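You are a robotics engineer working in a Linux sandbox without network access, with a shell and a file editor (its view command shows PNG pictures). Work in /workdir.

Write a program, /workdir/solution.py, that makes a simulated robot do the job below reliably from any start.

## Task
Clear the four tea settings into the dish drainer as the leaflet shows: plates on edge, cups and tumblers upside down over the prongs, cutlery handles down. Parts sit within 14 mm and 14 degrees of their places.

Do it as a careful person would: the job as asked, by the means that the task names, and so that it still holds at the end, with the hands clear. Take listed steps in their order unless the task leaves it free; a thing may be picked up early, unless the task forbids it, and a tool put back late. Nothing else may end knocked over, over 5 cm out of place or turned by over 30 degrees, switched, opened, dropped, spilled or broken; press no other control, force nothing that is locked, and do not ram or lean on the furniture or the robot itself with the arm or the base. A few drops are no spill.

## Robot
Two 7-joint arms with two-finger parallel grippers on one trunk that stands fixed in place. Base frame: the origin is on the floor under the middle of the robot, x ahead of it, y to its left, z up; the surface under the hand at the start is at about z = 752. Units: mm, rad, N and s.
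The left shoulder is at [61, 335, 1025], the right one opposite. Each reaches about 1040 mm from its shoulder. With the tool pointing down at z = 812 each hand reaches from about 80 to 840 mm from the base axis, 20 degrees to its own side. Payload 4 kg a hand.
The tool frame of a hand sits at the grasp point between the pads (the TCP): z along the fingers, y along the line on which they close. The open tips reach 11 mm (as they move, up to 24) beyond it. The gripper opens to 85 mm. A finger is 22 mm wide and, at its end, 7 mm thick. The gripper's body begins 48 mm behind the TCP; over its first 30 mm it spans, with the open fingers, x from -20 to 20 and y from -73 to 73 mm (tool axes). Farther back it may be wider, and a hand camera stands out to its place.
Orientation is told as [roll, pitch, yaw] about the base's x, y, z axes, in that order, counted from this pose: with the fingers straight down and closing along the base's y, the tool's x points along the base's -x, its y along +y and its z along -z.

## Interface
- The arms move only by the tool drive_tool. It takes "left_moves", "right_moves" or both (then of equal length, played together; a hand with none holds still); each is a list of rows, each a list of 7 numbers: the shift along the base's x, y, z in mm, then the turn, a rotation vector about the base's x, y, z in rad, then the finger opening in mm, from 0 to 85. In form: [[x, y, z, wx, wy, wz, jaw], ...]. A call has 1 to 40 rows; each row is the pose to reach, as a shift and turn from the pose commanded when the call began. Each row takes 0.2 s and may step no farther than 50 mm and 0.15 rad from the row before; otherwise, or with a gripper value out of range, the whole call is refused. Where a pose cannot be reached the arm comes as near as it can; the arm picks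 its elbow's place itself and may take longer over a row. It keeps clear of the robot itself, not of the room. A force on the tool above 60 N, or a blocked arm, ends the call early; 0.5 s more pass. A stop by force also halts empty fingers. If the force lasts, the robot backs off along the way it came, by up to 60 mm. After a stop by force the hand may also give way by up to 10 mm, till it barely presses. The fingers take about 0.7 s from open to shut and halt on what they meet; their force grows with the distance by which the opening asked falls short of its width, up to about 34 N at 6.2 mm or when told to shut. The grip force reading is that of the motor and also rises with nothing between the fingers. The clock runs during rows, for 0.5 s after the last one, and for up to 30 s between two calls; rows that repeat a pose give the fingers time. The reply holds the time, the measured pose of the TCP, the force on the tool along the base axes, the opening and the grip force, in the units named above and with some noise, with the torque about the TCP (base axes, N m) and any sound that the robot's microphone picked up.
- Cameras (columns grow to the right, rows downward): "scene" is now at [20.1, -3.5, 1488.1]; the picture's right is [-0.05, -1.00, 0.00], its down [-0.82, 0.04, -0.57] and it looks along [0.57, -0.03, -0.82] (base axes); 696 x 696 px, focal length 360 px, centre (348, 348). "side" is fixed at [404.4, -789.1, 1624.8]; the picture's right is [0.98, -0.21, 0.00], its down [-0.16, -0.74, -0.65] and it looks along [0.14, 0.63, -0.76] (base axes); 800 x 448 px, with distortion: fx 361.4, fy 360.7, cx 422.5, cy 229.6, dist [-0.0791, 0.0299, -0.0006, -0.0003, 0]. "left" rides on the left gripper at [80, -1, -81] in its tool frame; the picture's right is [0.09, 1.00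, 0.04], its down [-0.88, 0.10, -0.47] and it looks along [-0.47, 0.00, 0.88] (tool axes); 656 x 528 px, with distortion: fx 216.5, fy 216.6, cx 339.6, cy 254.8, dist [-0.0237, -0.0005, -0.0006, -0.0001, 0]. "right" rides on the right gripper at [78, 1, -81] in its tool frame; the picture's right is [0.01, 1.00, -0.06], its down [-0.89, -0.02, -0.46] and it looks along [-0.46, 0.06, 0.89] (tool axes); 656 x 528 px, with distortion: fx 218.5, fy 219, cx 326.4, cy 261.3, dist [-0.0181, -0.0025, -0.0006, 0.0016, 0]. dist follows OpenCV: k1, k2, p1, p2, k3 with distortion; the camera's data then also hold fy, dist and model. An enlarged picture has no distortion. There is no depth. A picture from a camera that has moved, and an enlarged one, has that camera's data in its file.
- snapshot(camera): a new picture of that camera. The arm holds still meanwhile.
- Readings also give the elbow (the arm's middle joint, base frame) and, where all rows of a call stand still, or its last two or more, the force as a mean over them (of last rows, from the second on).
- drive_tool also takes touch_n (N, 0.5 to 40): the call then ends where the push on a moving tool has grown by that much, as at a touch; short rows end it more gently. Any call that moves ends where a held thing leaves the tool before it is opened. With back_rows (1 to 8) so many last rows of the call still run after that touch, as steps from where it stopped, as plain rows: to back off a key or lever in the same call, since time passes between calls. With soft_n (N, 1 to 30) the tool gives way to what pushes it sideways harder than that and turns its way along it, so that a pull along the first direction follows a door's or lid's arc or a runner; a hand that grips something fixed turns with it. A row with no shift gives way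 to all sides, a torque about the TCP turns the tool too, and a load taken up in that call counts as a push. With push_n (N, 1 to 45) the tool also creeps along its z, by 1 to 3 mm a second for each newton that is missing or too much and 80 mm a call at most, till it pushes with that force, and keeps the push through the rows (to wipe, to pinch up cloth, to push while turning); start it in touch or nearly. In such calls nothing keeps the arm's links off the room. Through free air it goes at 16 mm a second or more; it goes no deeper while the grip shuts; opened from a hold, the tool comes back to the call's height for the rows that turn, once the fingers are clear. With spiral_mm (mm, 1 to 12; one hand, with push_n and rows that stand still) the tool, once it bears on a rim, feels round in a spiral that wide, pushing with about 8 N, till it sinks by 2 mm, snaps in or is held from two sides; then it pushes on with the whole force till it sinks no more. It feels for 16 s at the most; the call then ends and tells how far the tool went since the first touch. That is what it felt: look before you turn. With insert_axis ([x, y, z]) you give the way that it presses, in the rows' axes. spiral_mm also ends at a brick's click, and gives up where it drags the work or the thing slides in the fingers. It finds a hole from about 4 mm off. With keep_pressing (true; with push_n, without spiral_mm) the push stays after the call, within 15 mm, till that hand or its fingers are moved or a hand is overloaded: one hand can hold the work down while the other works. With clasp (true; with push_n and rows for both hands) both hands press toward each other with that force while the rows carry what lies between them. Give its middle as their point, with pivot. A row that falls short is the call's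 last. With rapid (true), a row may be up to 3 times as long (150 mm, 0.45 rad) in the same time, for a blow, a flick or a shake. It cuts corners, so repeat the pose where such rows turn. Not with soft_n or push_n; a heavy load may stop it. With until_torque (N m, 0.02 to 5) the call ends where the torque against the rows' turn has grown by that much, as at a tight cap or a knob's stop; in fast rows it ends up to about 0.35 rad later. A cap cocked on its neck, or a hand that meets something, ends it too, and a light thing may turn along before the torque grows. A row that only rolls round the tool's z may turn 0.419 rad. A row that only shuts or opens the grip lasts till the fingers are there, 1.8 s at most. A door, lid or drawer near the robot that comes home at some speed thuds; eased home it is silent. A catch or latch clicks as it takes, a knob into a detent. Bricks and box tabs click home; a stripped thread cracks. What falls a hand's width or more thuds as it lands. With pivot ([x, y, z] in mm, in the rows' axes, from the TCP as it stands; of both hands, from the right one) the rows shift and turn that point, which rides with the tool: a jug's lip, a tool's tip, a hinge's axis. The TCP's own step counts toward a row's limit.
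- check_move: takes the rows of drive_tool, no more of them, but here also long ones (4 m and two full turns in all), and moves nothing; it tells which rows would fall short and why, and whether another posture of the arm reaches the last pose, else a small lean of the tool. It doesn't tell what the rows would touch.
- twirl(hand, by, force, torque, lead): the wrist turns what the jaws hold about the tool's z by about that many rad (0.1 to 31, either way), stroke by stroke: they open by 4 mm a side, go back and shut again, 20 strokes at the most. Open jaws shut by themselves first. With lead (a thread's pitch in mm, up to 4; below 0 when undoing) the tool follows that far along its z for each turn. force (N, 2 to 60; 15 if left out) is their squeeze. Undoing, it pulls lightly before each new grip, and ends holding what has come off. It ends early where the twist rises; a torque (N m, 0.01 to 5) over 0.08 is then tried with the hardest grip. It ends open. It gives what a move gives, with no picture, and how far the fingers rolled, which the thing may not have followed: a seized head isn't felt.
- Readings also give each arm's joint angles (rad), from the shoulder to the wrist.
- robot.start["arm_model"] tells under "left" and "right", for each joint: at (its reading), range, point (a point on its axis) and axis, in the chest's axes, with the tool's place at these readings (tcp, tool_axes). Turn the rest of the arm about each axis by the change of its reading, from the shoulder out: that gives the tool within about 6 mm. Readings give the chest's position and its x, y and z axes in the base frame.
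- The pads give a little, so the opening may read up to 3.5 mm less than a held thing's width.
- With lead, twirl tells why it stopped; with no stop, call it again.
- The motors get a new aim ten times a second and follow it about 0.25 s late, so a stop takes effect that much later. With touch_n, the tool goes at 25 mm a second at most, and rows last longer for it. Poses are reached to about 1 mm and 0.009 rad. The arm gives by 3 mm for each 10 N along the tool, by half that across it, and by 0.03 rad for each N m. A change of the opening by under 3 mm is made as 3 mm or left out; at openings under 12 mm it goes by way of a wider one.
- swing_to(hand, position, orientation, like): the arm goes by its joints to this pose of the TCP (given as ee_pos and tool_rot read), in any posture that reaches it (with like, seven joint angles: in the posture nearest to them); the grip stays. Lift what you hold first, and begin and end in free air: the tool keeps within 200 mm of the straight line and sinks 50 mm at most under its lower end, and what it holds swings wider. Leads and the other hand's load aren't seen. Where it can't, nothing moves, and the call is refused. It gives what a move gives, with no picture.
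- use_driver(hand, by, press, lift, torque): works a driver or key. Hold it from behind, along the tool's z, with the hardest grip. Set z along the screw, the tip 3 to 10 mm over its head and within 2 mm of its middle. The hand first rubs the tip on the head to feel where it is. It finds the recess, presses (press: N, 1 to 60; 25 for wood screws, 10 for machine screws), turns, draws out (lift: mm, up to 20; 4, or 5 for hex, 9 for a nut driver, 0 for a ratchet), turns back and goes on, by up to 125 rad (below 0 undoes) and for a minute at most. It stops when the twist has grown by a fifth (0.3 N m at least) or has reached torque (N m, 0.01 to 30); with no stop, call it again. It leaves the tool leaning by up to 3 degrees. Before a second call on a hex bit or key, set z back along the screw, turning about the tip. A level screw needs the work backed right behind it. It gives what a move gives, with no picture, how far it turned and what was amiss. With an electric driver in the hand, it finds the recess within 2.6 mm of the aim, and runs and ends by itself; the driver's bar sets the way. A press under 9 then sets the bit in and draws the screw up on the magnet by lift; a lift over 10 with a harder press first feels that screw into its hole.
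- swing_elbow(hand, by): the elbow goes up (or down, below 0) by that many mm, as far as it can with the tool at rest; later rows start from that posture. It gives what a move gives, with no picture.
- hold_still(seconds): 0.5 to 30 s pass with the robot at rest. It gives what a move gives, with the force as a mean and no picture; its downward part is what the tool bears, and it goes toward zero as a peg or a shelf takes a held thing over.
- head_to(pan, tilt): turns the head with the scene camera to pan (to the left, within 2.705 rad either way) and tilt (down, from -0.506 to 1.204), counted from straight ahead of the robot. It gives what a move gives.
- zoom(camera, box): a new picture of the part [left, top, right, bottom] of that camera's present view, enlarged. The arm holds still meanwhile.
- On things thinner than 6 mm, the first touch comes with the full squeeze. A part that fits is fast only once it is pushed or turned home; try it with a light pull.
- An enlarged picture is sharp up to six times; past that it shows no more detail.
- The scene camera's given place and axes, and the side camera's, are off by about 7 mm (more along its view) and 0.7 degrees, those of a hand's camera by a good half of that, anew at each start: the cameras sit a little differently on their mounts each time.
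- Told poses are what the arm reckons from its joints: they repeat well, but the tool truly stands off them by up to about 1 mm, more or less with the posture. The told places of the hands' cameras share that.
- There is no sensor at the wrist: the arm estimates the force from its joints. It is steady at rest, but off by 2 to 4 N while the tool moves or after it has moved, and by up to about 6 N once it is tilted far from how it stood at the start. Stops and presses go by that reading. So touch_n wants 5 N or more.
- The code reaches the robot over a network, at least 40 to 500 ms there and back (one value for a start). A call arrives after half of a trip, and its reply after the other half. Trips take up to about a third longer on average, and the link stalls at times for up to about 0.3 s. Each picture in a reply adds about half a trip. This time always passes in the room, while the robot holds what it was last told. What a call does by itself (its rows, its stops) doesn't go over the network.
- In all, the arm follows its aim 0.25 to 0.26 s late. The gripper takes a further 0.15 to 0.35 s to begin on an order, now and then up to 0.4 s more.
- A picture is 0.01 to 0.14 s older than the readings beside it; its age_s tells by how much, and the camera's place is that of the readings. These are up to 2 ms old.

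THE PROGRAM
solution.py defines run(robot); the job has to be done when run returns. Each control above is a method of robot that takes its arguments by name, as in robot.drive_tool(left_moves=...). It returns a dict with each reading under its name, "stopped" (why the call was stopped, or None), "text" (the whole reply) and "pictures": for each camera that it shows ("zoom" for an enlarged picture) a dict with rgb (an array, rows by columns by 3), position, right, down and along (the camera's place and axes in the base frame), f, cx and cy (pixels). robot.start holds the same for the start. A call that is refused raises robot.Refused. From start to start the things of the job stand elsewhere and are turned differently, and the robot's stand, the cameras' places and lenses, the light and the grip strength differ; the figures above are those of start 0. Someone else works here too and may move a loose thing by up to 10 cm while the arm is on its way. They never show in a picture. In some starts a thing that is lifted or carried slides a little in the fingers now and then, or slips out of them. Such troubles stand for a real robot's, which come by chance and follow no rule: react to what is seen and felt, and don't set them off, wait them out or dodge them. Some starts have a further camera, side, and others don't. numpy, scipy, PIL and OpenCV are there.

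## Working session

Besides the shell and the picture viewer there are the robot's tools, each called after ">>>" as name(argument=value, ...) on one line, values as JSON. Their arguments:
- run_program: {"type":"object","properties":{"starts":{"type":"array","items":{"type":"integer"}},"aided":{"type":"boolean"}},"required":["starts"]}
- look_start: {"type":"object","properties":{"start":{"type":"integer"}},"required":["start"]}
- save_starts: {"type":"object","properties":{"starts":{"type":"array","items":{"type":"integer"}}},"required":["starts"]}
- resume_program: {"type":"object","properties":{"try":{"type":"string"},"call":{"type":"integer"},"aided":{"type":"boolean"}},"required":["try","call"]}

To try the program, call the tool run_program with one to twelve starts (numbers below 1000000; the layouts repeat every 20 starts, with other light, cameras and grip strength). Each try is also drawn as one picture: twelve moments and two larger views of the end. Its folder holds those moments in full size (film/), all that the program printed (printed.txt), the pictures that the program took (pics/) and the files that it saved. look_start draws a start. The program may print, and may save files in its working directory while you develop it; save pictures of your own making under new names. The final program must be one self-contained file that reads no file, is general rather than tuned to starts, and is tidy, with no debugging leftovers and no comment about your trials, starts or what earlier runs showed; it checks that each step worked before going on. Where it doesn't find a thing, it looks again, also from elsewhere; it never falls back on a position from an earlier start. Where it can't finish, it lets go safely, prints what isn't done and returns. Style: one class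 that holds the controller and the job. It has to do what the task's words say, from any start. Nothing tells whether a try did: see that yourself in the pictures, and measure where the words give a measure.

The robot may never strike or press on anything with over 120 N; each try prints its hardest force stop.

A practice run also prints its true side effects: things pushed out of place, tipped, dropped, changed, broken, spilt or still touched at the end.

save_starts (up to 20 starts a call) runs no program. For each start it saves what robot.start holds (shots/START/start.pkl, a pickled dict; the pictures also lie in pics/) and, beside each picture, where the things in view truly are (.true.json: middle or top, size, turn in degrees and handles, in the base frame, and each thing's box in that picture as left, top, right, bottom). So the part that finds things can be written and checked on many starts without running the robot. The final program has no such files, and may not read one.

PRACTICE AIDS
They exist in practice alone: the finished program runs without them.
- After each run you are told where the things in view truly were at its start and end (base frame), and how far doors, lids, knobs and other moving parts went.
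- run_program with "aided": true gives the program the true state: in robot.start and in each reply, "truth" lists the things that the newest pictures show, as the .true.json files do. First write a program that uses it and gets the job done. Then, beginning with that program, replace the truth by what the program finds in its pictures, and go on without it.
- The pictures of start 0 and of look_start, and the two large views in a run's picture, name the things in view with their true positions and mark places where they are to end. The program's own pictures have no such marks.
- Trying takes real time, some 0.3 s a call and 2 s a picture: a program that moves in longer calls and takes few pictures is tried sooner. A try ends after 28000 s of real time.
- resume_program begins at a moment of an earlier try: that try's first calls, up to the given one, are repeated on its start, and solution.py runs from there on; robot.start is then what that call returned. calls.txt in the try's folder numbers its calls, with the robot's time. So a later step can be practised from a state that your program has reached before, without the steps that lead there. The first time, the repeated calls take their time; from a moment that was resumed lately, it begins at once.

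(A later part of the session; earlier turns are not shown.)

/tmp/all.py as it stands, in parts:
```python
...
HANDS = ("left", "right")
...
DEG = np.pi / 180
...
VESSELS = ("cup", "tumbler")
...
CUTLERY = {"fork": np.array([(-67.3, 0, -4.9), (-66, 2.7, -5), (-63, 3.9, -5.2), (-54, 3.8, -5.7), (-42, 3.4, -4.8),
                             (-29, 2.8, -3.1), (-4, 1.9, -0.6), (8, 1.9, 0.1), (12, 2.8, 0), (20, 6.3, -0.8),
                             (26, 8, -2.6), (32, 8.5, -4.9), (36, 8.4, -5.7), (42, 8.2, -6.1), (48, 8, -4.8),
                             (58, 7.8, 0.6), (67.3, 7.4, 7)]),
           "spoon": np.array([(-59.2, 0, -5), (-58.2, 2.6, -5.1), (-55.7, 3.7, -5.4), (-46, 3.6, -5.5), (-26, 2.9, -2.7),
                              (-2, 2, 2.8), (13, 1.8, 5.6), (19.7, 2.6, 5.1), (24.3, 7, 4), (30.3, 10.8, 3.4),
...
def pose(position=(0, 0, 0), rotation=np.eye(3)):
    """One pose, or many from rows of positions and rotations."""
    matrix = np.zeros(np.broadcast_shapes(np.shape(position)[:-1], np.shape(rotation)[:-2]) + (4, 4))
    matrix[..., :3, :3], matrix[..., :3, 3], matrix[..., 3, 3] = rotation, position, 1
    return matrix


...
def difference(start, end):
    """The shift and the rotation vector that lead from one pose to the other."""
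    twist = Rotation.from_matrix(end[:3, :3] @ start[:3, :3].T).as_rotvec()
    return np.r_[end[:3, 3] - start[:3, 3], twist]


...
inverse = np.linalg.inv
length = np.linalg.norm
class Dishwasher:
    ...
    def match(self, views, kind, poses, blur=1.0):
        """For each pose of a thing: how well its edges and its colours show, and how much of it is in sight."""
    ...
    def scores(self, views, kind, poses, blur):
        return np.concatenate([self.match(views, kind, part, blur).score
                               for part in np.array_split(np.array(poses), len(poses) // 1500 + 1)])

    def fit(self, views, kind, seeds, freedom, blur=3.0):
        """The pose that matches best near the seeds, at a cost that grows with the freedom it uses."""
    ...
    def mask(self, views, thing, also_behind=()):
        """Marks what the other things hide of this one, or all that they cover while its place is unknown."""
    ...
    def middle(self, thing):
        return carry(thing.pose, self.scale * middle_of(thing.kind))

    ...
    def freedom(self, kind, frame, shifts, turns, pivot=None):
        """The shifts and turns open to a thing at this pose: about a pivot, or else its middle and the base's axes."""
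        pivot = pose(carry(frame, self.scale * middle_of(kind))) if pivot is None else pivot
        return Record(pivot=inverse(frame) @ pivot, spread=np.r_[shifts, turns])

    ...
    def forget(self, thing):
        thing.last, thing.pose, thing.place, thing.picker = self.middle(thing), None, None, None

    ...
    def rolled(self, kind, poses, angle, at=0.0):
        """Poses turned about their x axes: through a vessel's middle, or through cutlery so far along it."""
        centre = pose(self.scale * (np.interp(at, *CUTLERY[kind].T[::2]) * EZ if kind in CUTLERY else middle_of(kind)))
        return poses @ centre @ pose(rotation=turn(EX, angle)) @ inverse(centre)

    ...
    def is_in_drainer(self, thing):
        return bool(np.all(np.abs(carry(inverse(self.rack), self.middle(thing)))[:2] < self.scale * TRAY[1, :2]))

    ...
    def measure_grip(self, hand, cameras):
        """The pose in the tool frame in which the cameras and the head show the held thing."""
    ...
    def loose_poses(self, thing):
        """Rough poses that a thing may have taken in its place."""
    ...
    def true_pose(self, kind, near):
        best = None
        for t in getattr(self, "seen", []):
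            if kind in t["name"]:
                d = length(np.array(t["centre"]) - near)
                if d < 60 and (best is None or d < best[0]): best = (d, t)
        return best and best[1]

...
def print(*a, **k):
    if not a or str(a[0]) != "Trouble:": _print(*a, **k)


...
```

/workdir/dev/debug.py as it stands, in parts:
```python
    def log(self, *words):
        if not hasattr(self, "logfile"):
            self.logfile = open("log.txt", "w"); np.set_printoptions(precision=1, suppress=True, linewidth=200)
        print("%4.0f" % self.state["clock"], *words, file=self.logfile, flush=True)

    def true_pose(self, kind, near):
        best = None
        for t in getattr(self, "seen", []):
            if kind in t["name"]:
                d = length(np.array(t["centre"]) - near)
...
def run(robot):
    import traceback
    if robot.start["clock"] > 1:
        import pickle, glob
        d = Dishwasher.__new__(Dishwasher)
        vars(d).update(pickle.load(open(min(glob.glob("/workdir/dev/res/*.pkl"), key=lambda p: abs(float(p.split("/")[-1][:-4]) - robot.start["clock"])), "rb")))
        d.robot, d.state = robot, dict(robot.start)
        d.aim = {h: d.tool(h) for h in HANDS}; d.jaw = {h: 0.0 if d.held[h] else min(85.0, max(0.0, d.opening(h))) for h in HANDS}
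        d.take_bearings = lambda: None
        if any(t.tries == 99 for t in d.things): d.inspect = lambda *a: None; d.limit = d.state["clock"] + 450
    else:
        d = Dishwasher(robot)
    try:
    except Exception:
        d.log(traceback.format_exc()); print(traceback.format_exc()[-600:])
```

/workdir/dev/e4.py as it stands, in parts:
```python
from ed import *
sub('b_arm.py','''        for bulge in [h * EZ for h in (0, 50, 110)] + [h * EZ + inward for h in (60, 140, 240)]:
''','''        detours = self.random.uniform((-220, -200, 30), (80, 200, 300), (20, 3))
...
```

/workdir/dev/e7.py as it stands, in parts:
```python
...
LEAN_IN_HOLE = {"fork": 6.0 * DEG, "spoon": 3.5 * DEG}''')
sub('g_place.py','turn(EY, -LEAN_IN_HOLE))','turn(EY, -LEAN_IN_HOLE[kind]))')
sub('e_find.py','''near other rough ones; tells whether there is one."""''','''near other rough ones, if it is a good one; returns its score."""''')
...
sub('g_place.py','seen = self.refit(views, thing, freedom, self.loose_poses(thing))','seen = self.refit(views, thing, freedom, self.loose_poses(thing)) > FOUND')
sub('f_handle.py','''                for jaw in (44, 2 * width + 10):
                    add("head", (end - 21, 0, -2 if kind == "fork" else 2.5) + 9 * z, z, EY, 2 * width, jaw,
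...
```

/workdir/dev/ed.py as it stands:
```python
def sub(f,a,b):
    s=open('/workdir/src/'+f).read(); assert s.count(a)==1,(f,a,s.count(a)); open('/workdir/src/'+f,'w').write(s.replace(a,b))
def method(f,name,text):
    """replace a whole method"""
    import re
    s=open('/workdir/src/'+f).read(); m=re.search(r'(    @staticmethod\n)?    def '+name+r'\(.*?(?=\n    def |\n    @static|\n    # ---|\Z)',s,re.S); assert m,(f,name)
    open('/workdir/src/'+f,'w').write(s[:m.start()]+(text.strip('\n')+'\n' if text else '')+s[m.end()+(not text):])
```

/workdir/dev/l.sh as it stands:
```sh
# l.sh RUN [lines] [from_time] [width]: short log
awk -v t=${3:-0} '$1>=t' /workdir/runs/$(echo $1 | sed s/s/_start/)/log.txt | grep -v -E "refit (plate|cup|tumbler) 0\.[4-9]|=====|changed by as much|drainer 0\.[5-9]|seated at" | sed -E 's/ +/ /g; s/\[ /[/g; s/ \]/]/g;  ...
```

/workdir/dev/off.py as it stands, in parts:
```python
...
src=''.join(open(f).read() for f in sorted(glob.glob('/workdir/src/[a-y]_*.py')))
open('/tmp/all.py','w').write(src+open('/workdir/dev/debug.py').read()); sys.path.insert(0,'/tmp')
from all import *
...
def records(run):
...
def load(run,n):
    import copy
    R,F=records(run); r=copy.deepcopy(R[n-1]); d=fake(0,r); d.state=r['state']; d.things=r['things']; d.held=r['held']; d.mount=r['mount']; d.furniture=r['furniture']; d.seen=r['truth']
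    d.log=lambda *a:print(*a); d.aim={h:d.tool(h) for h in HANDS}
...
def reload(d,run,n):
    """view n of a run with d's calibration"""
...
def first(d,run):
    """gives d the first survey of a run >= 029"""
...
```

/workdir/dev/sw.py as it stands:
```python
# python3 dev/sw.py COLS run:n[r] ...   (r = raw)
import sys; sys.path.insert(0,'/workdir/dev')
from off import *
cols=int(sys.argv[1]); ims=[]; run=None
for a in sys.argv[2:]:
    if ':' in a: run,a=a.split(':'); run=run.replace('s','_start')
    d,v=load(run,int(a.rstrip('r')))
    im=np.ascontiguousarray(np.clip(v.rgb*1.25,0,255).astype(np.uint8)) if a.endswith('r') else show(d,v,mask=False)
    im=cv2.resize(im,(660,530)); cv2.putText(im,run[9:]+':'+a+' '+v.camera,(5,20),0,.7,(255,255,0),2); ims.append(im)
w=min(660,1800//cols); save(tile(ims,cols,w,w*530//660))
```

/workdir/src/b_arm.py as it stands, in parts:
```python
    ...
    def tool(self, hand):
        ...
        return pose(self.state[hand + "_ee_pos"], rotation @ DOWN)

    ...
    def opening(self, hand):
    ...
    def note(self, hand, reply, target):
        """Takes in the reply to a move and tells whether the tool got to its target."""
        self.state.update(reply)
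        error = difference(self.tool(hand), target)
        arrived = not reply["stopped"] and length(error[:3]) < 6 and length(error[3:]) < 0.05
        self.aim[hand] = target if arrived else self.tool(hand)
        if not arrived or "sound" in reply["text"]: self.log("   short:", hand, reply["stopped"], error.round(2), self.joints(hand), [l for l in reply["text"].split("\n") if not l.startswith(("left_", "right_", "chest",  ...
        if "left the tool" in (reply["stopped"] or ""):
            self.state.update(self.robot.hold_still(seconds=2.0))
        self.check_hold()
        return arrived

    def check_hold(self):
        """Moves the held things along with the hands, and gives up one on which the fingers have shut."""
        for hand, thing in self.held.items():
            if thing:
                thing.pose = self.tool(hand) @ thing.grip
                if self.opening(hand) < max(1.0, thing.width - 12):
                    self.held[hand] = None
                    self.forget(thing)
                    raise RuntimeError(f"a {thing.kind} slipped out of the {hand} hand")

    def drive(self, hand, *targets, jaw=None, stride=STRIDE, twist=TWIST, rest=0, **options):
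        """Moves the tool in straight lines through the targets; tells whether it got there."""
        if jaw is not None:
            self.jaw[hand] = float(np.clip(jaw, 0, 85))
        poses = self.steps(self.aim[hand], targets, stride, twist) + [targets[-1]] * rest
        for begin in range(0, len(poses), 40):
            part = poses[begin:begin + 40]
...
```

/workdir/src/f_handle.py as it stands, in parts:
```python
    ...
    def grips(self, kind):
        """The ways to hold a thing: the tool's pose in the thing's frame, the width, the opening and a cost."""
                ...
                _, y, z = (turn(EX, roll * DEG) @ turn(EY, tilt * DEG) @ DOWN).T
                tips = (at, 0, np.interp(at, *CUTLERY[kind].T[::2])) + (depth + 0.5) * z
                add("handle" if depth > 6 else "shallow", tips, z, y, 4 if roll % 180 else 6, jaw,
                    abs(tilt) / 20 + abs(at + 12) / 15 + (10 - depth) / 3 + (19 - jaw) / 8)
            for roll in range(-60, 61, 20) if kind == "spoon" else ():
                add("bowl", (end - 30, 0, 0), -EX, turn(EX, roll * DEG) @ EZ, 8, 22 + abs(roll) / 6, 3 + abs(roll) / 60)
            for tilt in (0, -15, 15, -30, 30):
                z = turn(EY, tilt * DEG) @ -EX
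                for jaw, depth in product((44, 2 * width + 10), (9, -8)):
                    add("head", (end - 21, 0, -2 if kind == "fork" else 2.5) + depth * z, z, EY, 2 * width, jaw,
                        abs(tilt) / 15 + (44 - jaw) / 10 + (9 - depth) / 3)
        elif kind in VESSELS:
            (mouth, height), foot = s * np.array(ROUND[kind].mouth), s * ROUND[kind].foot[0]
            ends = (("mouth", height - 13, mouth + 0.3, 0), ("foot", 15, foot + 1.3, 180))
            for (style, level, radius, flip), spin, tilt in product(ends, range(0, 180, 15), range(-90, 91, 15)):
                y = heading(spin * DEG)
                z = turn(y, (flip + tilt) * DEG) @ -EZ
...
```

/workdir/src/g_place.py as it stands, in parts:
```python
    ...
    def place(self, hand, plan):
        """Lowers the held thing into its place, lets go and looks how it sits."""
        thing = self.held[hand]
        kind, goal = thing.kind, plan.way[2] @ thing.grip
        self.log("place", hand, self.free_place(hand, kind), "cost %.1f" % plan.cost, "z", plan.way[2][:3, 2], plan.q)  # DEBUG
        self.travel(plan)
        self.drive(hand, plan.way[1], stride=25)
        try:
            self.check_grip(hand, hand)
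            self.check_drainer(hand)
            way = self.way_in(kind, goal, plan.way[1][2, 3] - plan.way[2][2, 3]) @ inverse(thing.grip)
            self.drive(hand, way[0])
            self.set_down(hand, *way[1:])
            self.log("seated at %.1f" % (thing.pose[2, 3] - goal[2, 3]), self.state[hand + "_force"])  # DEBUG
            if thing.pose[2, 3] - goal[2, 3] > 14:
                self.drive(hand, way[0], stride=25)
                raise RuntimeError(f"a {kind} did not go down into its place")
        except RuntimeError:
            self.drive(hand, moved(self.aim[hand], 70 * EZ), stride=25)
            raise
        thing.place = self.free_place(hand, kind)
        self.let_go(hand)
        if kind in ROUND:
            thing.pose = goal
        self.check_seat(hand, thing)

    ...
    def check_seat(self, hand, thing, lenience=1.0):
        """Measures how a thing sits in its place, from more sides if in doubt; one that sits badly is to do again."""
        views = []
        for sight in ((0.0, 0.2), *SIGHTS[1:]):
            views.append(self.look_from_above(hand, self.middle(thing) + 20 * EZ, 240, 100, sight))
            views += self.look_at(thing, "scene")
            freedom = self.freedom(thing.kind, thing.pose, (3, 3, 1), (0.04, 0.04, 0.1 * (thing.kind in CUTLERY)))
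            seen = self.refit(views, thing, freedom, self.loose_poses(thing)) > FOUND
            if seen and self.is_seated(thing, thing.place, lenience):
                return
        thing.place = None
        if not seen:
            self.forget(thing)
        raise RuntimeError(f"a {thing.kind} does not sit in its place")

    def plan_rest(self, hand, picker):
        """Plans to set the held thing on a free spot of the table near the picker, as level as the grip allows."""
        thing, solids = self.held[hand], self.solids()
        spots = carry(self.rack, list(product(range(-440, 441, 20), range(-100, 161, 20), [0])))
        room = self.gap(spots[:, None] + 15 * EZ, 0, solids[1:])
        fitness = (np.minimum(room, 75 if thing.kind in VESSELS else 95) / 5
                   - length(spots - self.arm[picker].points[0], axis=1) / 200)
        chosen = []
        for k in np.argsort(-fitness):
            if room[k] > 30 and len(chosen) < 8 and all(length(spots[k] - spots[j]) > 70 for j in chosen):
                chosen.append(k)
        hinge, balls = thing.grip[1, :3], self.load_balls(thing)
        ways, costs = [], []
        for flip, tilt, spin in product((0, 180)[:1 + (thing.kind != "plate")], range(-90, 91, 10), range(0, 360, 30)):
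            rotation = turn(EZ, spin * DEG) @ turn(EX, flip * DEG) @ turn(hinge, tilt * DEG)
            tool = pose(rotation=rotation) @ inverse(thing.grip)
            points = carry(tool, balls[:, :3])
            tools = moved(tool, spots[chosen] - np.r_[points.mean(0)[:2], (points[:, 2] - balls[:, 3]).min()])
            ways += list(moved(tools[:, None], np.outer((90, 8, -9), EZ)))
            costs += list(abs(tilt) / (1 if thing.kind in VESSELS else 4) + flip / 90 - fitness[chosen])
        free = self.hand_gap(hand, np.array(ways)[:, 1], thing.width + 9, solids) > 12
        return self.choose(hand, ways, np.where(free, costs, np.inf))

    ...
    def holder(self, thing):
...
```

View /workdir/dev/m.png

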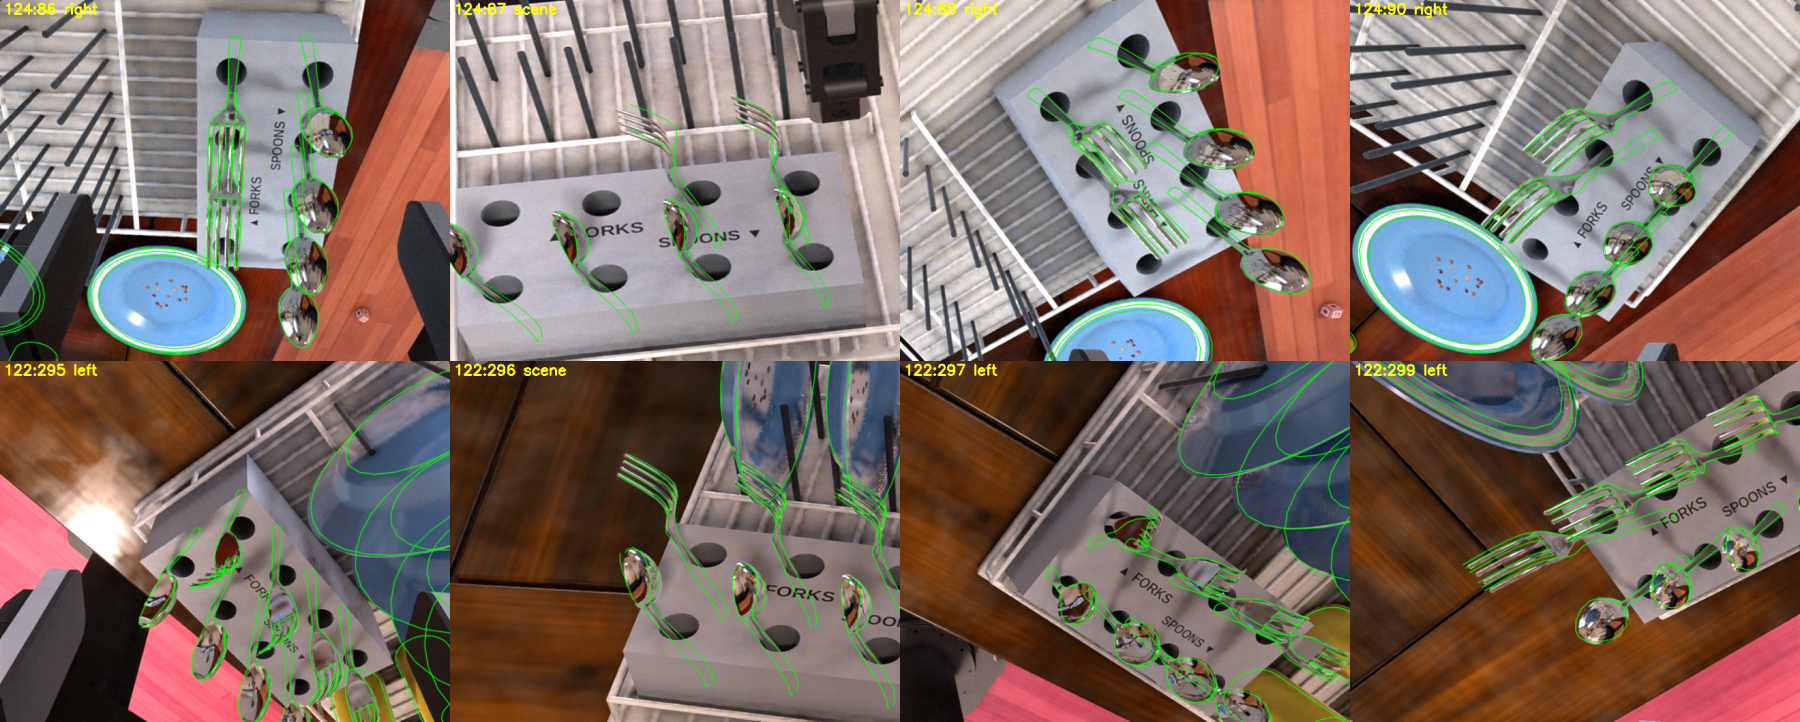

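```bash
cd /workdir/dev; export OMP_NUM_THREADS=1 OPENBLAS_NUM_THREADS=1; cat t10.py | head -50; cat > t39.py <<'E'
import sys; sys.path.insert(0,'/workdir/dev')
from off import *
for run,n0,place in (('031_start124',86,2),('031_start122',295,0)):
    d,v=load(run,n0); th=next(t for t in d.things if t.kind=='fork' and t.place==place); P0=th.pose.copy()
    T=d.true_pose('fork',d.middle(th)); print(T)
    V=[reload(d,run,n) for n in range(n0,n0+6)]
    for k in (2,4,6):
        views=V[:k]; th.pose=P0; d.mask(views,th)
        fr=d.freedom('fork',P0,(3,3,1),(.04,.04,.1)); out=[]
        for rep in range(3): out.append(d.fit(views,'fork',[P0]*4,fr))
        L=d.loose_poses(th); S=L[np.argsort(-d.scores(views,'fork',L,1.5))[:5]]
        for rep in range(2): out.append(d.fit(views,'fork',S,fr,1.5))
        for P in out: print(k,'%.2f'%d.match(views,'fork',P[None]).score[0],P[:3,3]-T['centre'],['%.2f/%.1f'%(m.score[0],m.shown[0]) for m in (d.match([w],'fork',P[None]) for w in views)])
E
python3 -W ignore t39.py
```

```text
from sf import *
from multiprocessing import Pool
def one(a):
    run,n=a; d,V,t,old=replay(run,n,True); o=[x for x in d.out if 'FIT' in x][0]
    cen=lambda P:carry(P,d.scale*(middle_of(t.kind)+[10.2*(t.kind=='cup'),0,1.1*(t.kind=='plate')]))
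    T=d.true_pose(t.kind,cen(old))
    if not T or length(cen(old)-T['centre'])>30: return None
    ang=lambda P:abs(np.arccos(P[2,2])/DEG-T.get('tilt',0))
    sc=d.fit(V[-1:],t.kind,t.pose,d.freedom(t.kind,t.pose,(3,3,0),(0,0,0),V[-1].pose),2)
    return (t.kind,'seat' if 'SEAT' in ' '.join(d.out) else 'meet' if len(V)==3 else 'over'),np.r_[cen(t.pose)-T['centre'],ang(t.pose),length(cen(old)-T['centre']),ang(old),float(o.split()[3]),((cen(sc)-T['centre'])@V[-1].pose[:3,:3])[:2]],(run,n),o
if __name__=='__main__':
    J=[(p.split('/')[-2],int(re.search(r'v(\d+)',l)[1])) for a in sys.argv[1:] for p in sorted(glob.glob(f'/workdir/runs/{a}/log.txt')) for l in open(p) if ' FIT ' in l]
    R=[r for r in Pool(2).map(one,J,20) if r]; pickle.dump(R,open('/tmp/fits.pkl','wb')); np.set_printoptions(precision=1)
    for k in sorted({r[0] for r in R}):
        A=np.array([r[1] for r in R if r[0]==k]); print(*k,len(A),'mean',A[:,:4].mean(0),'sd',A[:,:3].std(0),'max %.1f %.0f'%(length(A[:,:3],axis=1).max(),A[:,3].max()),'prior %.1f max %.0f %.0f'%(A[:,4].mean(),A[:,4].max(),A[:,5].max()),'score>%.2f'%A[:,6].min(),'scene',A[:,7:].mean(0),A[:,7:].std(0))
    for r in R:
        if length(r[1][:3])>5 or r[1][3]>7 or (r[1][4]>6 and r[0][1]!='seat'): print(r[2][0][-2:],r[0][1],r[3][:140])
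{'name': 'cake fork', 'centre': [468.0, 100.0, 827.0], 'size': [137.0, 18.0, 15.0], 'yaw': 92.0, 'tilt': 99, 'foot_top_z': [758.0, 896.0], 'handles': [[468.0, 95.0, 809.0]]}
2 0.56 [ 0.58 -0.69  1.57] ['0.43/0.6', '0.61/0.8']
2 0.50 [ 0.86 -4.67  0.63] ['0.20/0.5', '0.27/0.6']
2 0.56 [ 0.57 -1.1   1.82] ['0.42/0.6', '0.62/0.8']
2 0.56 [ 0.97 -1.34  1.98] ['0.42/0.6', '0.62/0.8']
2 0.56 [ 1.2  -1.71  2.3 ] ['0.41/0.6', '0.63/0.8']
4 0.54 [ 1.25  0.33 -0.4 ] ['0.39/0.6', '0.56/0.8', '0.52/0.8', '0.57/0.8']
4 0.54 [ 1.76  0.07 -0.37] ['0.38/0.6', '0.56/0.8', '0.52/0.8', '0.57/0.8']
4 0.55 [ 1.06 -0.52 -0.61] ['0.40/0.6', '0.57/0.8', '0.51/0.8', '0.59/0.8']
4 0.54 [ 0.95 -1.81  1.4 ] ['0.41/0.6', '0.63/0.8', '0.41/0.7', '0.63/0.8']
4 0.54 [ 0.72 -1.47  1.26] ['0.41/0.6', '0.63/0.8', '0.41/0.7', '0.63/0.8']
6 0.54 [ 0.86 -0.65 -0.32] ['0.39/0.6', '0.57/0.8', '0.51/0.8', '0.58/0.8', '0.48/0.8', '0.59/0.8']
6 0.56 [ 0.89 -0.97 -0.02] ['0.43/0.6', '0.58/0.8', '0.50/0.8', '0.59/0.8', '0.49/0.8', '0.60/0.8']
6 0.54 [ 0.61 -0.07  0.69] ['0.42/0.6', '0.60/0.8', '0.46/0.8', '0.60/0.8', '0.47/0.8', '0.61/0.8']
6 0.55 [ 0.61 -1.21  0.81] ['0.42/0.6', '0.62/0.8', '0.44/0.8', '0.62/0.8', '0.45/0.8', '0.63/0.8']
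6 0.56 [ 0.93 -2.1   0.4 ] ['0.42/0.6', '0.60/0.8', '0.50/0.7', '0.61/0.8', '0.49/0.8', '0.61/0.8']
{'name': 'cake fork', 'centre': [513.0, 140.0, 822.0], 'size': [136.0, 17.0, 15.0], 'yaw': 74.0, 'tilt': 99, 'foot_top_z': [754.0, 891.0], 'handles': [[512.0, 134.0, 804.0]]}
2 0.70 [ 0.43 -0.68  0.21] ['0.45/0.8', '0.88/0.8']
2 0.70 [ 0.55 -0.7   0.04] ['0.44/0.8', '0.88/0.8']
2 0.70 [ 0.33 -0.87  0.25] ['0.44/0.8', '0.88/0.8']
2 0.76 [-5.33 -4.62  1.96] ['0.32/0.7', '0.88/0.8']
2 0.74 [-2.21 -2.75  2.06] ['0.38/0.7', '0.85/0.8']
4 0.71 [ 0.29 -0.14 -0.41] ['0.45/0.8', '0.87/0.8', '0.45/0.8', '0.86/0.8']
4 0.71 [ 0.28 -0.26 -0.42] ['0.45/0.8', '0.87/0.8', '0.45/0.8', '0.86/0.8']
4 0.71 [ 0.47 -0.31 -0.31] ['0.44/0.8', '0.87/0.8', '0.44/0.8', '0.87/0.8']
4 0.68 [-4.52 -4.4   1.13] ['0.32/0.7', '0.88/0.8', '0.21/0.8', '0.87/0.8']
4 0.67 [-5.53 -5.04  2.21] ['0.30/0.7', '0.87/0.8', '0.18/0.8', '0.86/0.8']
6 0.71 [ 0.69 -0.24 -0.16] ['0.40/0.8', '0.88/0.8', '0.30/0.8', '0.88/0.8', '0.60/0.7', '0.88/0.8']
6 0.71 [ 0.69 -0.57  0.19] ['0.40/0.8', '0.89/0.8', '0.27/0.8', '0.89/0.8', '0.60/0.7', '0.89/0.8']
6 0.71 [ 0.75 -0.18 -0.2 ] ['0.40/0.8', '0.88/0.8', '0.30/0.8', '0.88/0.8', '0.60/0.7', '0.88/0.8']
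6 0.67 [-3.54 -4.11  1.48] ['0.38/0.8', '0.87/0.8', '0.01/0.8', '0.87/0.8', '0.62/0.7', '0.88/0.8']
6 0.67 [-4.69 -4.32  1.75] ['0.38/0.8', '0.89/0.8', '-0.00/0.8', '0.89/0.8', '0.60/0.7', '0.90/0.8']
```

```bash
cd /workdir; python3 -W ignore dev/sw.py 3 031s124:101 102 104 031s122:319 321 322; sh dev/l.sh 031s122 40 1772 150 | grep -v SEAT | tail -32
```

```text
1772 TROUBLE a fork did not go down into its place
1772 place left 0 cost 0.5 z [-0. -0. -1.] [0.3 0.5 -0.2 1.3 0. 1.4 -1.9]
1775 v325 FIT fork 0.41 [514. 132. 895.] y-139 t89 | err [-3.7 -2.9 -3.9] y-160 t86 [-1.8 7. -0.4] d [0.9 0.8 -0.1 1.2 -1. -0.] 0 0.35 0.49
1780 touched 53.729546558174206 [0.9, -1.2, -1.6]
1783 TROUBLE a fork did not go down into its place
1783 place left 0 cost 0.7 z [-0.1 -0. -1.] [0.3 0.5 -0.2 1.3 0. 1.4 -1.8]
1787 v328 FIT fork 0.39 [514. 131. 895.] y108 t90 | err [-4.3 -2.9 -3.9] y-170 t87 [0.1 5.7 -0.3] d [-0. -0.3 0. -0.1 -0.2 -0.7] 0 0.33 0.46
1792 touched 53.17188207873289 [-0.4, -0.7, -2.1]
1795 TROUBLE a fork did not go down into its place
1795 put down left fork [-464. -110.2 27.1] [0.2 0. 1.]
1810 touched 4.214016362528696 [-0.5, -2.4, -3.4]
1827 SEARCH fork 337 [44.7 42.6 42.7 42.6 40.2 41.1 47.5 38.7 38.5 38. 38.5 35.]
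1868 examined 340 [547.8 427.5 760.8] [35.8 34.4 31.3 32.9]
1888 examined 343 [535.7 270.4 760.8] [34. 33.1 34.6 33.3]
1906 examined 346 [497.2 392.4 760.8] [38.8 50. 39.9 49.9]
1906 v346 found fork 0.43 [513. 359. 751.] y88 t96 | err [0.2 0. -0.8] y88 t99 [7.3 -0.7 -0.1]
1916 v347 refit fork 0.63 [513. 360. 751.] y88 t96 | err [0. 0.6 -0.8] y88 t99 [7.1 -0.7 -0.1] d [-0.2 0.6 0. -0. -0. -0.2]
1916 pick left shallow cost 4.5 z [-0.1 0.1 -1.] jaw 19 [-0.1 0.6 -0.2 1.6 0.2 1. -1.7]
1920 v348 refit fork 0.65 [513. 359. 751.] y89 t96 | err [-0.5 -0.3 -0.8] y88 t99 [7.4 -0.7 -0.1] d [-0.5 -1. 0. -0. -0. 0.3]
1928 gripped 2.3 want 4.0 [2.5, -0.5, -1.2]
1930 meet cost 6.3 [-304. -20. 171.] [-0.5 0.9 -0.1 1.4 -1. 1.3 -2.7] [0.7 0.8 -0.6 1.8 2.1 1. 0.4]
1951 v351 FIT fork 0.46 [631. 271. 896.] y-156 t145 | err [2.8 -0.9 0.5] y-156 t145 [-4.1 4.7 -8.8] d [1.9 4.2 1.2 0.3 4. 4.] 0 0.49 0.31 0.50
1960 taken 16.8 want 17.3 [3.6, -0.2, -4.1] [2.1, -2.4, -4.1]
1963 place right 0 cost 1.9 z [0. 0.3 -1.] [0.3 0.9 -1. 0.9 0.6 1.4 0.3]
1971 v353 FIT fork 0.46 [515. 132. 896.] y111 t91 | err [-0.3 -1.4 -0.9] y90 t91 [0.3 8. -0.7] d [1.1 0.2 0.2 -0.8 -0.5 0.3] 0 0.46 0.44
1981 touched -2.1211147003344877 [1.6, 2.6, -1.7]
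1994 v356 FIT fork 0.79 [514. 137. 823.] y71 t95 | err [-0.8 -1.6 0.4] y77 t96 [1.2 6.7 -1.1] d [-0.7 -0.4 1.1 0.9 0.9 1.2] 0 0.67 0.90
2004 MEM ['603776', '128728']
```

View /workdir/dev/m.png

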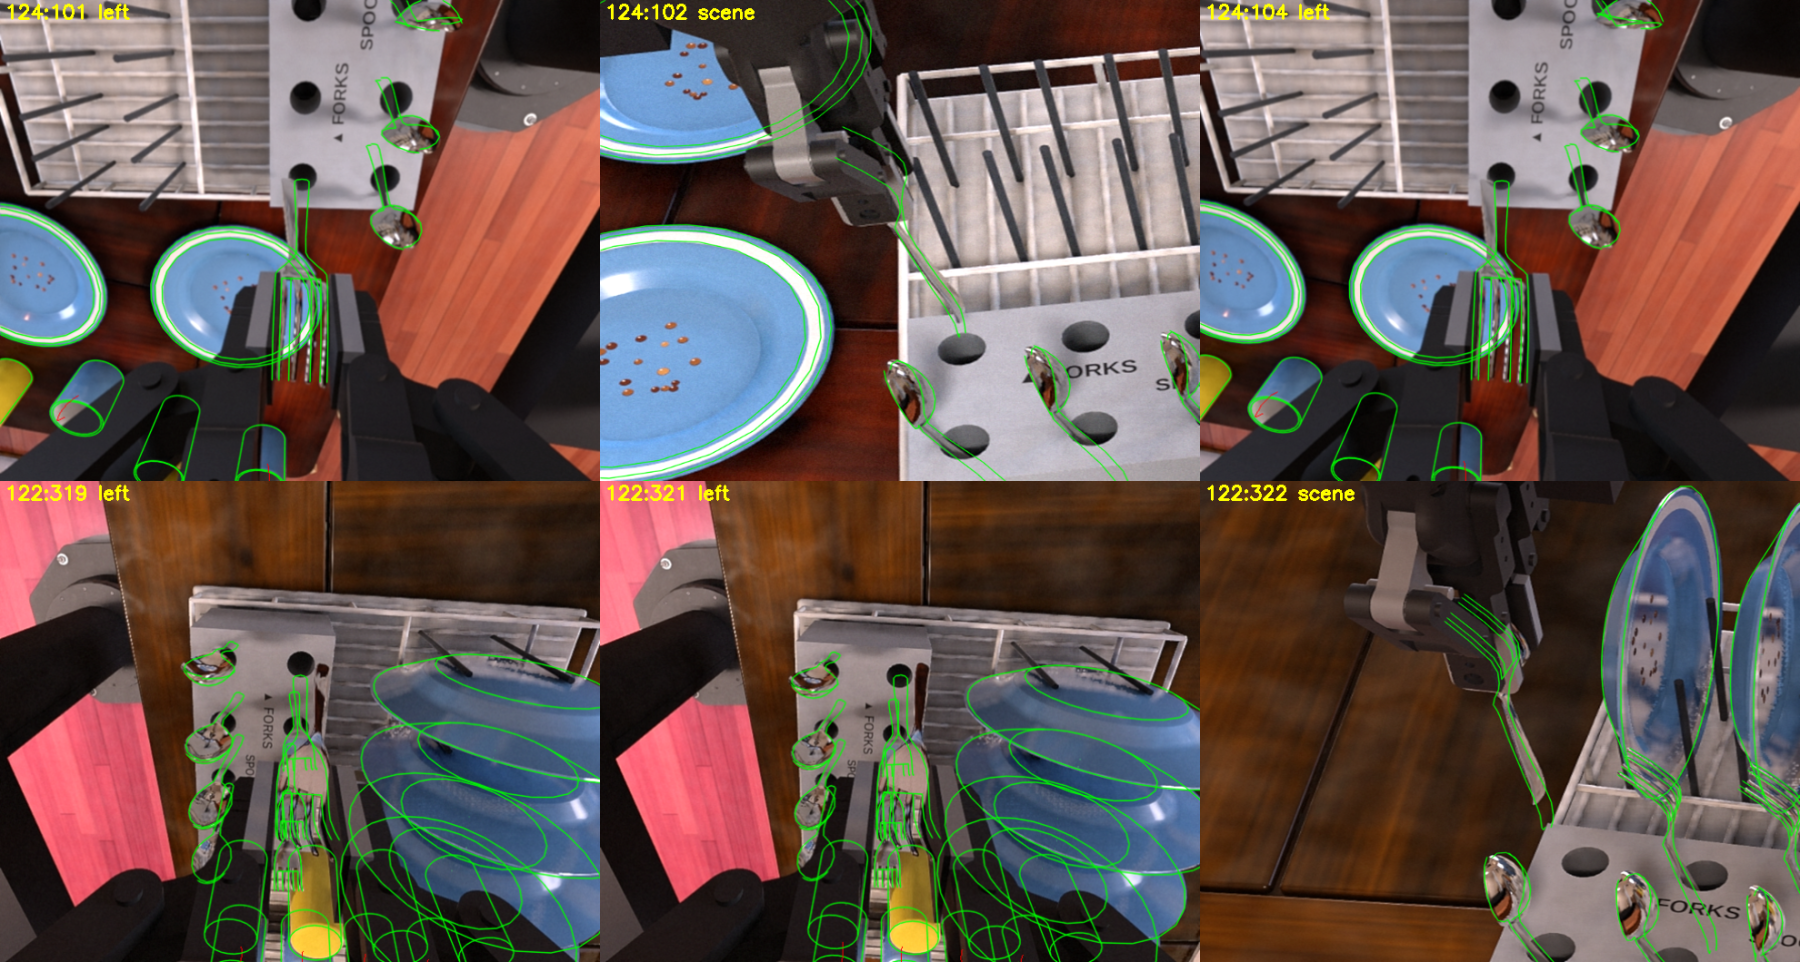

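```bash
cd /workdir/dev; export OMP_NUM_THREADS=1 OPENBLAS_NUM_THREADS=1; cat > t40.py <<'E'
import sys; sys.path.insert(0,'/workdir/dev')
from off import *
np.set_printoptions(precision=1)
for run,n0 in [('031_start124',n) for n in (96,98,101,104)]+[('031_start122',n) for n in (319,321,324,327)]:
  for seed in (0,1):
    d,v=load(run,n0); hand=[h for h in HANDS if d.held[h]][0]; th=d.held[hand]; th.last=np.zeros(3); d.random=np.random.default_rng(seed); d.nview=n0
    V=[v,reload(d,run,n0+1)]; d.look_at=lambda *a:V
    d.measure_grip(hand,[hand])
E
python3 -W ignore t40.py | cut -c1-200
```

```text
  v96 FIT fork 0.64 [460. 181. 898.] y-160 t89 | err [-0.8 -0.9 -3.7] y-166 t88  [ 2.9  7.8 -0. ] d [ 4.6 -0.2 -1.1  2.2 -5.5 -2.9] 0 0.67 0.48
  v96 FIT fork 0.66 [459. 182. 908.] y-109 t79 | err [-1.6  0.2  6.4] y-166 t88  [ 0.8 16.3  0.8] d [ 3.8  1.   9.  10.9 -2.8 -7.2] 1 0.72 0.60
  v98 FIT fork 0.66 [458. 192. 912.] y-157 t88 | err [-0.8 -1.7 -1.5] y-166 t88  [-1.   8.1 -0.4] d [ 4.6 -0.3  0.6  2.2 -4.7 -1.9] 0 0.65 0.66
  v98 FIT fork 0.66 [458. 192. 916.] y-133 t85 | err [-0.8 -2.5  3. ] y-166 t88  [-1.2 11.  -0.2] d [ 4.5 -1.1  5.1  5.2 -4.4 -4.2] 1 0.71 0.74
  v101 FIT fork 0.64 [459. 182. 900.] y-160 t89 | err [-0.6 -2.4  1.3] y171 t90  [ 0.1 10.  -0.7] d [ 3.1  0.4  1.   1.3 -3.  -1.4] 0 0.68 0.52
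  v101 FIT fork 0.64 [459. 182. 900.] y-163 t90 | err [-0.6 -2.2  1.2] y171 t90  [-0.   9.8 -0.7] d [ 3.1  0.6  0.9  1.1 -2.9  0.6] 0 0.67 0.53
  v104 FIT fork 0.66 [459. 183. 900.] y-143 t87 | err [-0.4 -2.6  4.5] y171 t90  [-1.8 12.  -0.8] d [ 3.1  1.3  1.5  3.  -4.1 -3.4] 0 0.71 0.47
  v104 FIT fork 0.66 [459. 184. 900.] y-145 t87 | err [-0.4 -2.4  4.2] y171 t90  [-1.7 11.9 -0.8] d [ 3.2  1.5  1.2  2.9 -4.3 -3.6] 0 0.71 0.47
  v319 FIT fork 0.54 [520. 133. 894.] y-161 t85 | err [-0.5 -1.  -1.8] y-154 t83  [5.1 5.9 0.5] d [ 6.6  1.3 -1.1  3.3 -7.9 -5.9] 0 0.54 0.51
  v319 FIT fork 0.53 [520. 133. 894.] y-160 t85 | err [-0.5 -1.  -1.6] y-154 t83  [5.1 5.9 0.5] d [ 6.5  1.2 -1.   3.2 -8.  -4.7] 0 0.53 0.52
  v321 FIT fork 0.53 [522. 144. 905.] y-153 t84 | err [-1.  -1.9 -3.2] y-154 t83  [4.9 6.9 0.5] d [ 5.9  0.1 -2.5  4.3 -7.8 -3.9] 1 0.52 0.62
  v321 FIT fork 0.57 [522. 145. 906.] y-157 t85 | err [-0.8 -1.4 -2.1] y-154 t83  [4.8 6.4 0.5] d [ 6.1  0.5 -1.3  3.8 -7.7 -5. ] 0 0.51 0.63
  v324 FIT fork 0.52 [518. 133. 896.] y-164 t87 | err [-0.1 -1.6 -2.8] y-160 t86  [ 2.8  7.7 -0.1] d [ 4.6  2.1  1.   2.2 -5.6 -5.1] 0 0.49 0.55
  v324 FIT fork 0.52 [518. 133. 896.] y-164 t87 | err [-0.5 -1.7 -3.2] y-160 t86  [ 2.5  7.6 -0.1] d [ 4.2  2.1  0.6  2.  -5.3 -2.8] 0 0.49 0.53
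  v327 FIT fork 0.48 [518. 133. 896.] y-168 t88 | err [-0.4 -1.2 -2.9] y-170 t87  [ 4.3  6.9 -0.1] d [ 3.9  1.4  1.   1.2 -4.3 -2.7] 0 0.41 0.56
  v327 FIT fork 0.47 [519. 133. 896.] y-166 t88 | err [ 0.7 -0.9 -2.9] y-170 t87  [ 5.3  7.3 -0.1] d [ 5.   1.7  1.   1.5 -5.3 -0.1] 0 0.36 0.61
```

```bash
cd /workdir/dev; cat mkresume.py; tail -3 off.py; cat ed.py; sed -n 160,168p ../runs/031_start121/calls.txt; head -5 ../runs/031_start121/calls.txt; ls -la res
```

```text
# python3 mkresume.py 020s43:247[:all] ... -> dev/res/<clock>.pkl ; prints try and call. The time is that of the log line to go on from.
from off import *
import re,os
os.makedirs('res',exist_ok=True)
for a in sys.argv[1:]:
    run,t,*more=a.split(':'); run=run.replace('s','_start'); t=float(t)
    C=[(int(re.match(r'\d+',l)[0]),float(l.split()[1]),l.split()[-1]) for l in open(f'/workdir/runs/{run}/calls.txt')]
    k=max(i for i,c in enumerate(C) if c[1]<t+.55); nz=sum(c[2]=='zoom' for c in C[:k+1])
    d,_=load(run,nz+1); R,F=records(run); recal(d,run)
    scene=[r['n'] for r in R[:24] if r['camera']=='scene' and not any(r['held'].values())]
    whole=sorted(glob.glob(f'/workdir/runs/{run}/pics/*_scene.json'))[1]; import json; J=json.load(open(whole))
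    d.lens['scene']=dict(R[0]['picture'],f=J['f'],cx=J['cx'],cy=J['cy'],rgb=np.zeros((696,696,3),np.uint8))
    keep=d.state; d.state=R[scene[-1]-1]['state']; v=d.view_of('scene',d.lens['scene']); d.state=keep
    v.focal,v.centre=4*v.focal,4*(v.centre-(0,174)); v.rgb=np.zeros((1392,2784,3),np.float32)
    d.paste(d.view_of('scene',dict(d.lens['scene'],rgb=cv2.imread(sorted(glob.glob(f'/workdir/runs/{run}/pics/*_scene.png'),key=lambda p:int(p.split('/')[-1].split('_')[0]))[-1])[...,::-1])),v)
    for n in scene: d.paste(reload(d,run,n),v)
    first=next(r for r in R if any(r['held'].values()))['n']-3; 
    for th in d.things:
        th.picker=None; th.tries=min(th.tries,1)
        if not more and th.place is None and th.pose is not None and not d.is_in_drainer(th) and th.last is None and not d.holder(th): th.tries=99
    d.first_survey=Record(rgb=v.rgb.astype(np.uint8),things=[t for t in R[first-1]['things'] if t.pose is not None])
    S={k:x for k,x in vars(d).items() if k not in('robot','log','state','aim','jaw','seen')}
    pickle.dump(S,open('res/%.0f.pkl'%C[k][1],'wb')); print(run,C[k],[(th.kind,th.pose is None) for th in d.things if th.place is None and th.tries<99][:4])
def resurvey(run,n):
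    d,_=load(run,n); R,F=records(run); first(d,run); d.travel=lambda *a,**k:None; d.plan_parking=lambda *a:0; d.nview=n
    it=iter(range(n-7,n+1)); d.zoom=lambda *a:reload(d,run,next(it)); return d,d.survey(4)
def sub(f,a,b):
    s=open('/workdir/src/'+f).read(); assert s.count(a)==1,(f,a,s.count(a)); open('/workdir/src/'+f,'w').write(s.replace(a,b))
def method(f,name,text):
    """replace a whole method"""
    import re
    s=open('/workdir/src/'+f).read(); m=re.search(r'(    @staticmethod\n)?    def '+name+r'\(.*?(?=\n    def |\n    @static|\n    # ---|\Z)',s,re.S); assert m,(f,name)
    open('/workdir/src/'+f,'w').write(s[:m.start()]+(text.strip('\n')+'\n' if text else '')+s[m.end()+(not text):])
160 226.6 s drive_tool
161 228.8 s drive_tool
162 230.4 s drive_tool
163 231.6 s drive_tool
164 232.9 s drive_tool
165 240.3 s drive_tool
166 241.5 s drive_tool
167 248.8 s drive_tool
168 253.8 s swing_to
1 2.4 s drive_tool
2 4.6 s drive_tool
3 5.8 s head_to
4 5.9 s snapshot
5 6.1 s zoom
total 95288
drwxr-xr-x 2 agent agent     4096 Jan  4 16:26 .
drwxr-xr-x 3 agent agent     4096 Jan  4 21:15 ..
-rw-r--r-- 1 agent agent 16257549 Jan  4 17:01 206.pkl
-rw-r--r-- 1 agent agent 16257742 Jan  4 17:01 247.pkl
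-rw-r--r-- 1 agent agent 16257722 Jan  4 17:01 262.pkl
-rw-r--r-- 1 agent agent 16257895 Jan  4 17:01 285.pkl
-rw-r--r-- 1 agent agent 16258241 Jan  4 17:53 425.pkl
-rw-r--r-- 1 agent agent 16258587 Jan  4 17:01 630.pkl
```

```bash
cd /workdir/dev; export OMP_NUM_THREADS=1 OPENBLAS_NUM_THREADS=1; cat > /tmp/e.py <<'E'
from ed import *
sub('f_handle.py','product((44, 2 * width + 10), (9, -8)):','product((44, 2 * width + 10), (9, -8 if kind == "fork" else 3)):')
method('b_arm.py','check_hold','''
    def check_hold(self):
        """Moves the held things along with the hands, and tells from the fingers if one is gone or has rolled flat."""
        for hand, thing in self.held.items():
            if not thing:
                continue
            thing.pose, opening = self.tool(hand) @ thing.grip, self.opening(hand)
            if opening < (thing.width - 12 if thing.kind in VESSELS else 1.0):
                self.held[hand] = None
                self.forget(thing)
                raise RuntimeError(f"a {thing.kind} slipped out of the {hand} hand")
            if thing.kind in CUTLERY and opening < thing.width - 7:
                thing.grip = self.rolled(thing.kind, thing.grip, 90 * DEG, 40.0)
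                thing.width, thing.last = opening, self.middle(thing)
                raise RuntimeError(f"a {thing.kind} has rolled flat between the fingers")
''')
sub('g_place.py','''        for flip, tilt, spin in product((0, 180)[:1 + (thing.kind != "plate")], range(-90, 91, 10), range(0, 360, 30)):
''','''        flips = (0, 180, 90, 270) if thing.kind in CUTLERY else (0, 180) if thing.kind in VESSELS else (0,)
        for flip, tilt, spin in product(flips, range(-90, 91, 10), range(0, 360, 30)):
''')
sub('g_place.py','+ flip / 90 - fitness','+ 2 * flips.index(flip) - fitness')
sub('g_place.py','''        views = []
        for sight in''','''        views, expected = [], thing.pose
        for sight in''')
sub('g_place.py','''            freedom = self.freedom(thing.kind, thing.pose, (3, 3, 1),''','''            thing.pose = expected
            freedom = self.freedom(thing.kind, thing.pose, (3, 3, 1),''')
sub('g_place.py','''        thing.place = None
        if not seen''','''        thing.place, thing.last = None, self.middle(thing)
        if not seen''')
sub('g_place.py','''                self.drive(hand, way[0], stride=25)
''','''                thing.last = self.middle(thing)
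                self.drive(hand, way[0], stride=25)
''')
E
PYTHONPATH=. python3 /tmp/e.py
python3 - <<'E'
s=open('/workdir/dev/debug.py').read()
s=s.replace('''        print("%4.0f" % self.state["clock"], *words, file=self.logfile, flush=True)
''','''        print("%4.0f" % self.state["clock"], *words, file=self.logfile, flush=True)
        if str(words[0]).startswith("====="):
            import pickle
            with open("states.pkl", "ab") as f:
                pickle.dump({k: x for k, x in vars(self).items() if k not in ("robot", "logfile", "state", "seen", "first_survey", "lens", "take_bearings", "inspect")} | {"clock": self.state["clock"]}, f)
''')
s=s.replace('''d.take_bearings = lambda: None''','''d.take_bearings = lambda: None; d.nview = 0''')
open('/workdir/dev/debug.py','w').write(s)
E
rm res/*.pkl; cat > mkresume.py <<'E'
# python3 mkresume.py 032s43:247[:all] ... -> dev/res/<clock>.pkl ; prints try and call. The time is that of a '=====' log line (runs>=032), else the state of the next view is used.
from off import *
import re,os
def make(a,edit=None):
    run,t,*more=a.split(':'); run=run.replace('s','_start'); t=float(t)
    C=[(int(re.match(r'\d+',l)[0]),float(l.split()[1]),l.split()[-1]) for l in open(f'/workdir/runs/{run}/calls.txt')]
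    k=max(i for i,c in enumerate(C) if c[1]<t+.55); nz=sum(c[2]=='zoom' for c in C[:k+1])
    d,_=load(run,min(nz+1,len(records(run)[0]))); first(d,run)
    if os.path.exists(f'/workdir/runs/{run}/states.pkl'):
        with open(f'/workdir/runs/{run}/states.pkl','rb') as f:
            while True:
                try: S=pickle.load(f)
                except EOFError: break
                if abs(S['clock']-t)<.6: vars(d).update(S)
    if edit: edit(d,run)
    for th in d.things:
        th.tries=min(th.tries,1)
        if not more and th.place is None and th.pose is not None and not d.is_in_drainer(th) and th.last is None and not d.holder(th): th.tries=99
    S={k:x for k,x in vars(d).items() if k not in('robot','log','state','aim','jaw','seen')}
    pickle.dump(S,open('res/%.0f.pkl'%C[k][1],'wb')); print(run,C[k],[(th.kind,th.pose is None) for th in d.things if th.place is None and th.tries<99][:4])
if __name__=='__main__':
    for a in sys.argv[1:]: make(a)
E
cat > /tmp/r.py <<'E'
from mkresume import *
def edit(d,run):
    e,_=load(run,52); P=e.held['right'].pose
    g=min((g for g in d.grips('spoon') if g.style=='head' and g.cost<2.1 and g.jaw>40),key=lambda g:length(difference(P@g.tool,e.tool('left'))[3:])+g.cost/100)
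    th=next(t for t in d.things if t.pose is None); th.grip=inverse(g.tool); th.width=g.width; th.pose=d.tool('left')@th.grip; th.last=None; d.held['left']=th
make('031s121:233',edit)
E
PYTHONPATH=. python3 -W ignore /tmp/r.py; cd ..; sh build.sh
```

```text
Traceback (most recent call last):
  File "/tmp/r.py", line 1, in <module>
    from mkresume import *
  File "/workdir/dev/mkresume.py", line 2, in <module>
    from off import *
  File "/workdir/dev/off.py", line 1, in <module>
    import pickle,numpy as np,cv2,sys,subprocess,glob,time
ModuleNotFoundError: No module named 'cv2'
```

```bash
cd /workdir/dev; export OMP_NUM_THREADS=1 OPENBLAS_NUM_THREADS=1; cp /tmp/r.py r121.py; python3 -W ignore r121.py; ls res
```

```text
031_start121 (164, 232.9, 'drive_tool') [('spoon', False)]
233.pkl
```

>>> resume_program(try="031_start121", call=164, aided=true)

```text
start 121: the program ran to its end; ended at 280 s after 34 calls; force stops 0; side effects: none; picture: runs/032_start121/film.png
truly, at the start (base frame, mm): dish drainer middle [506.0, 2.0, 791.0], turned -97.0 degrees; blue cake plate middle [387.0, 323.0, 753.0], turned -60.0 degrees; cake fork middle [377.0, 340.0, 765.0], turned 30.0 degrees; coffee spoon middle [392.0, 316.0, 762.0], turned -147.0 degrees; blue cup middle [439.0, 519.0, 770.0], turned -10.0 degrees; yellow tumbler middle [381.0, 468.0, 781.0], turned 120.0 degrees; blue cake plate middle [585.0, 320.0, 753.0], turned -124.0 degrees; cake fork middle [597.0, 336.0, 765.0], turned -34.0 degrees; coffee spoon middle [574.0, 300.0, 763.0], turned 146.0 degrees; blue cup middle [442.0, -492.0, 770.0], turned -25.0 degrees; yellow tumbler middle [619.0, 505.0, 781.0], turned 85.0 degrees; blue cake plate middle [345.0,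 -305.0, 753.0], turned 74.0 degrees; cake fork middle [339.0, -324.0, 765.0], turned 164.0 degrees; coffee spoon middle [350.0, -282.0, 763.0], turned -16.0 degrees; blue cup middle [350.0, -448.0, 770.0], turned -108.0 degrees; yellow tumbler middle [534.0, 515.0, 781.0], turned -91.0 degrees
truly, at the end (base frame, mm): dish drainer middle [506.0, 2.0, 791.0], turned -97.0 degrees; blue cake plate middle [387.0, 323.0, 753.0], turned -60.0 degrees; cake fork middle [377.0, 340.0, 765.0], turned 30.0 degrees; coffee spoon middle [405.0, 64.0, 812.0], turned 77.0 degrees; blue cup middle [439.0, 519.0, 770.0], turned -10.0 degrees; yellow tumbler middle [381.0, 468.0, 781.0], turned 120.0 degrees; blue cake plate middle [585.0, 320.0, 753.0], turned -124.0 degrees; cake fork middle [597.0, 336.0, 765.0], turned -34.0 degrees; coffee spoon middle [411.0, 107.0, 812.0], turned 84.0 degrees; blue cup middle [442.0, -492.0, 770.0], turned -25.0 degrees; yellow tumbler middle [619.0, 505.0, 781.0], turned 85.0 degrees; blue cake plate middle [345.0, -305.0, 753.0], turned 74.0 degrees; cake fork middle [339.0, -324.0, 765.0], turned 164.0 degrees; coffee spoon middle [420.0, 193.0, 811.0], turned 66.0 degrees; blue cup middle [350.0, -448.0, 770.0], turned -108.0 degrees; yellow tumbler middle [534.0, 515.0, 781.0], turned -91.0 degrees
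Not in the drainer: spoon, fork, fork, fork, fork, plate, plate, plate, plate, cup, cup, cup, cup, tumbler, tumbler, tumbler, tumbler
```

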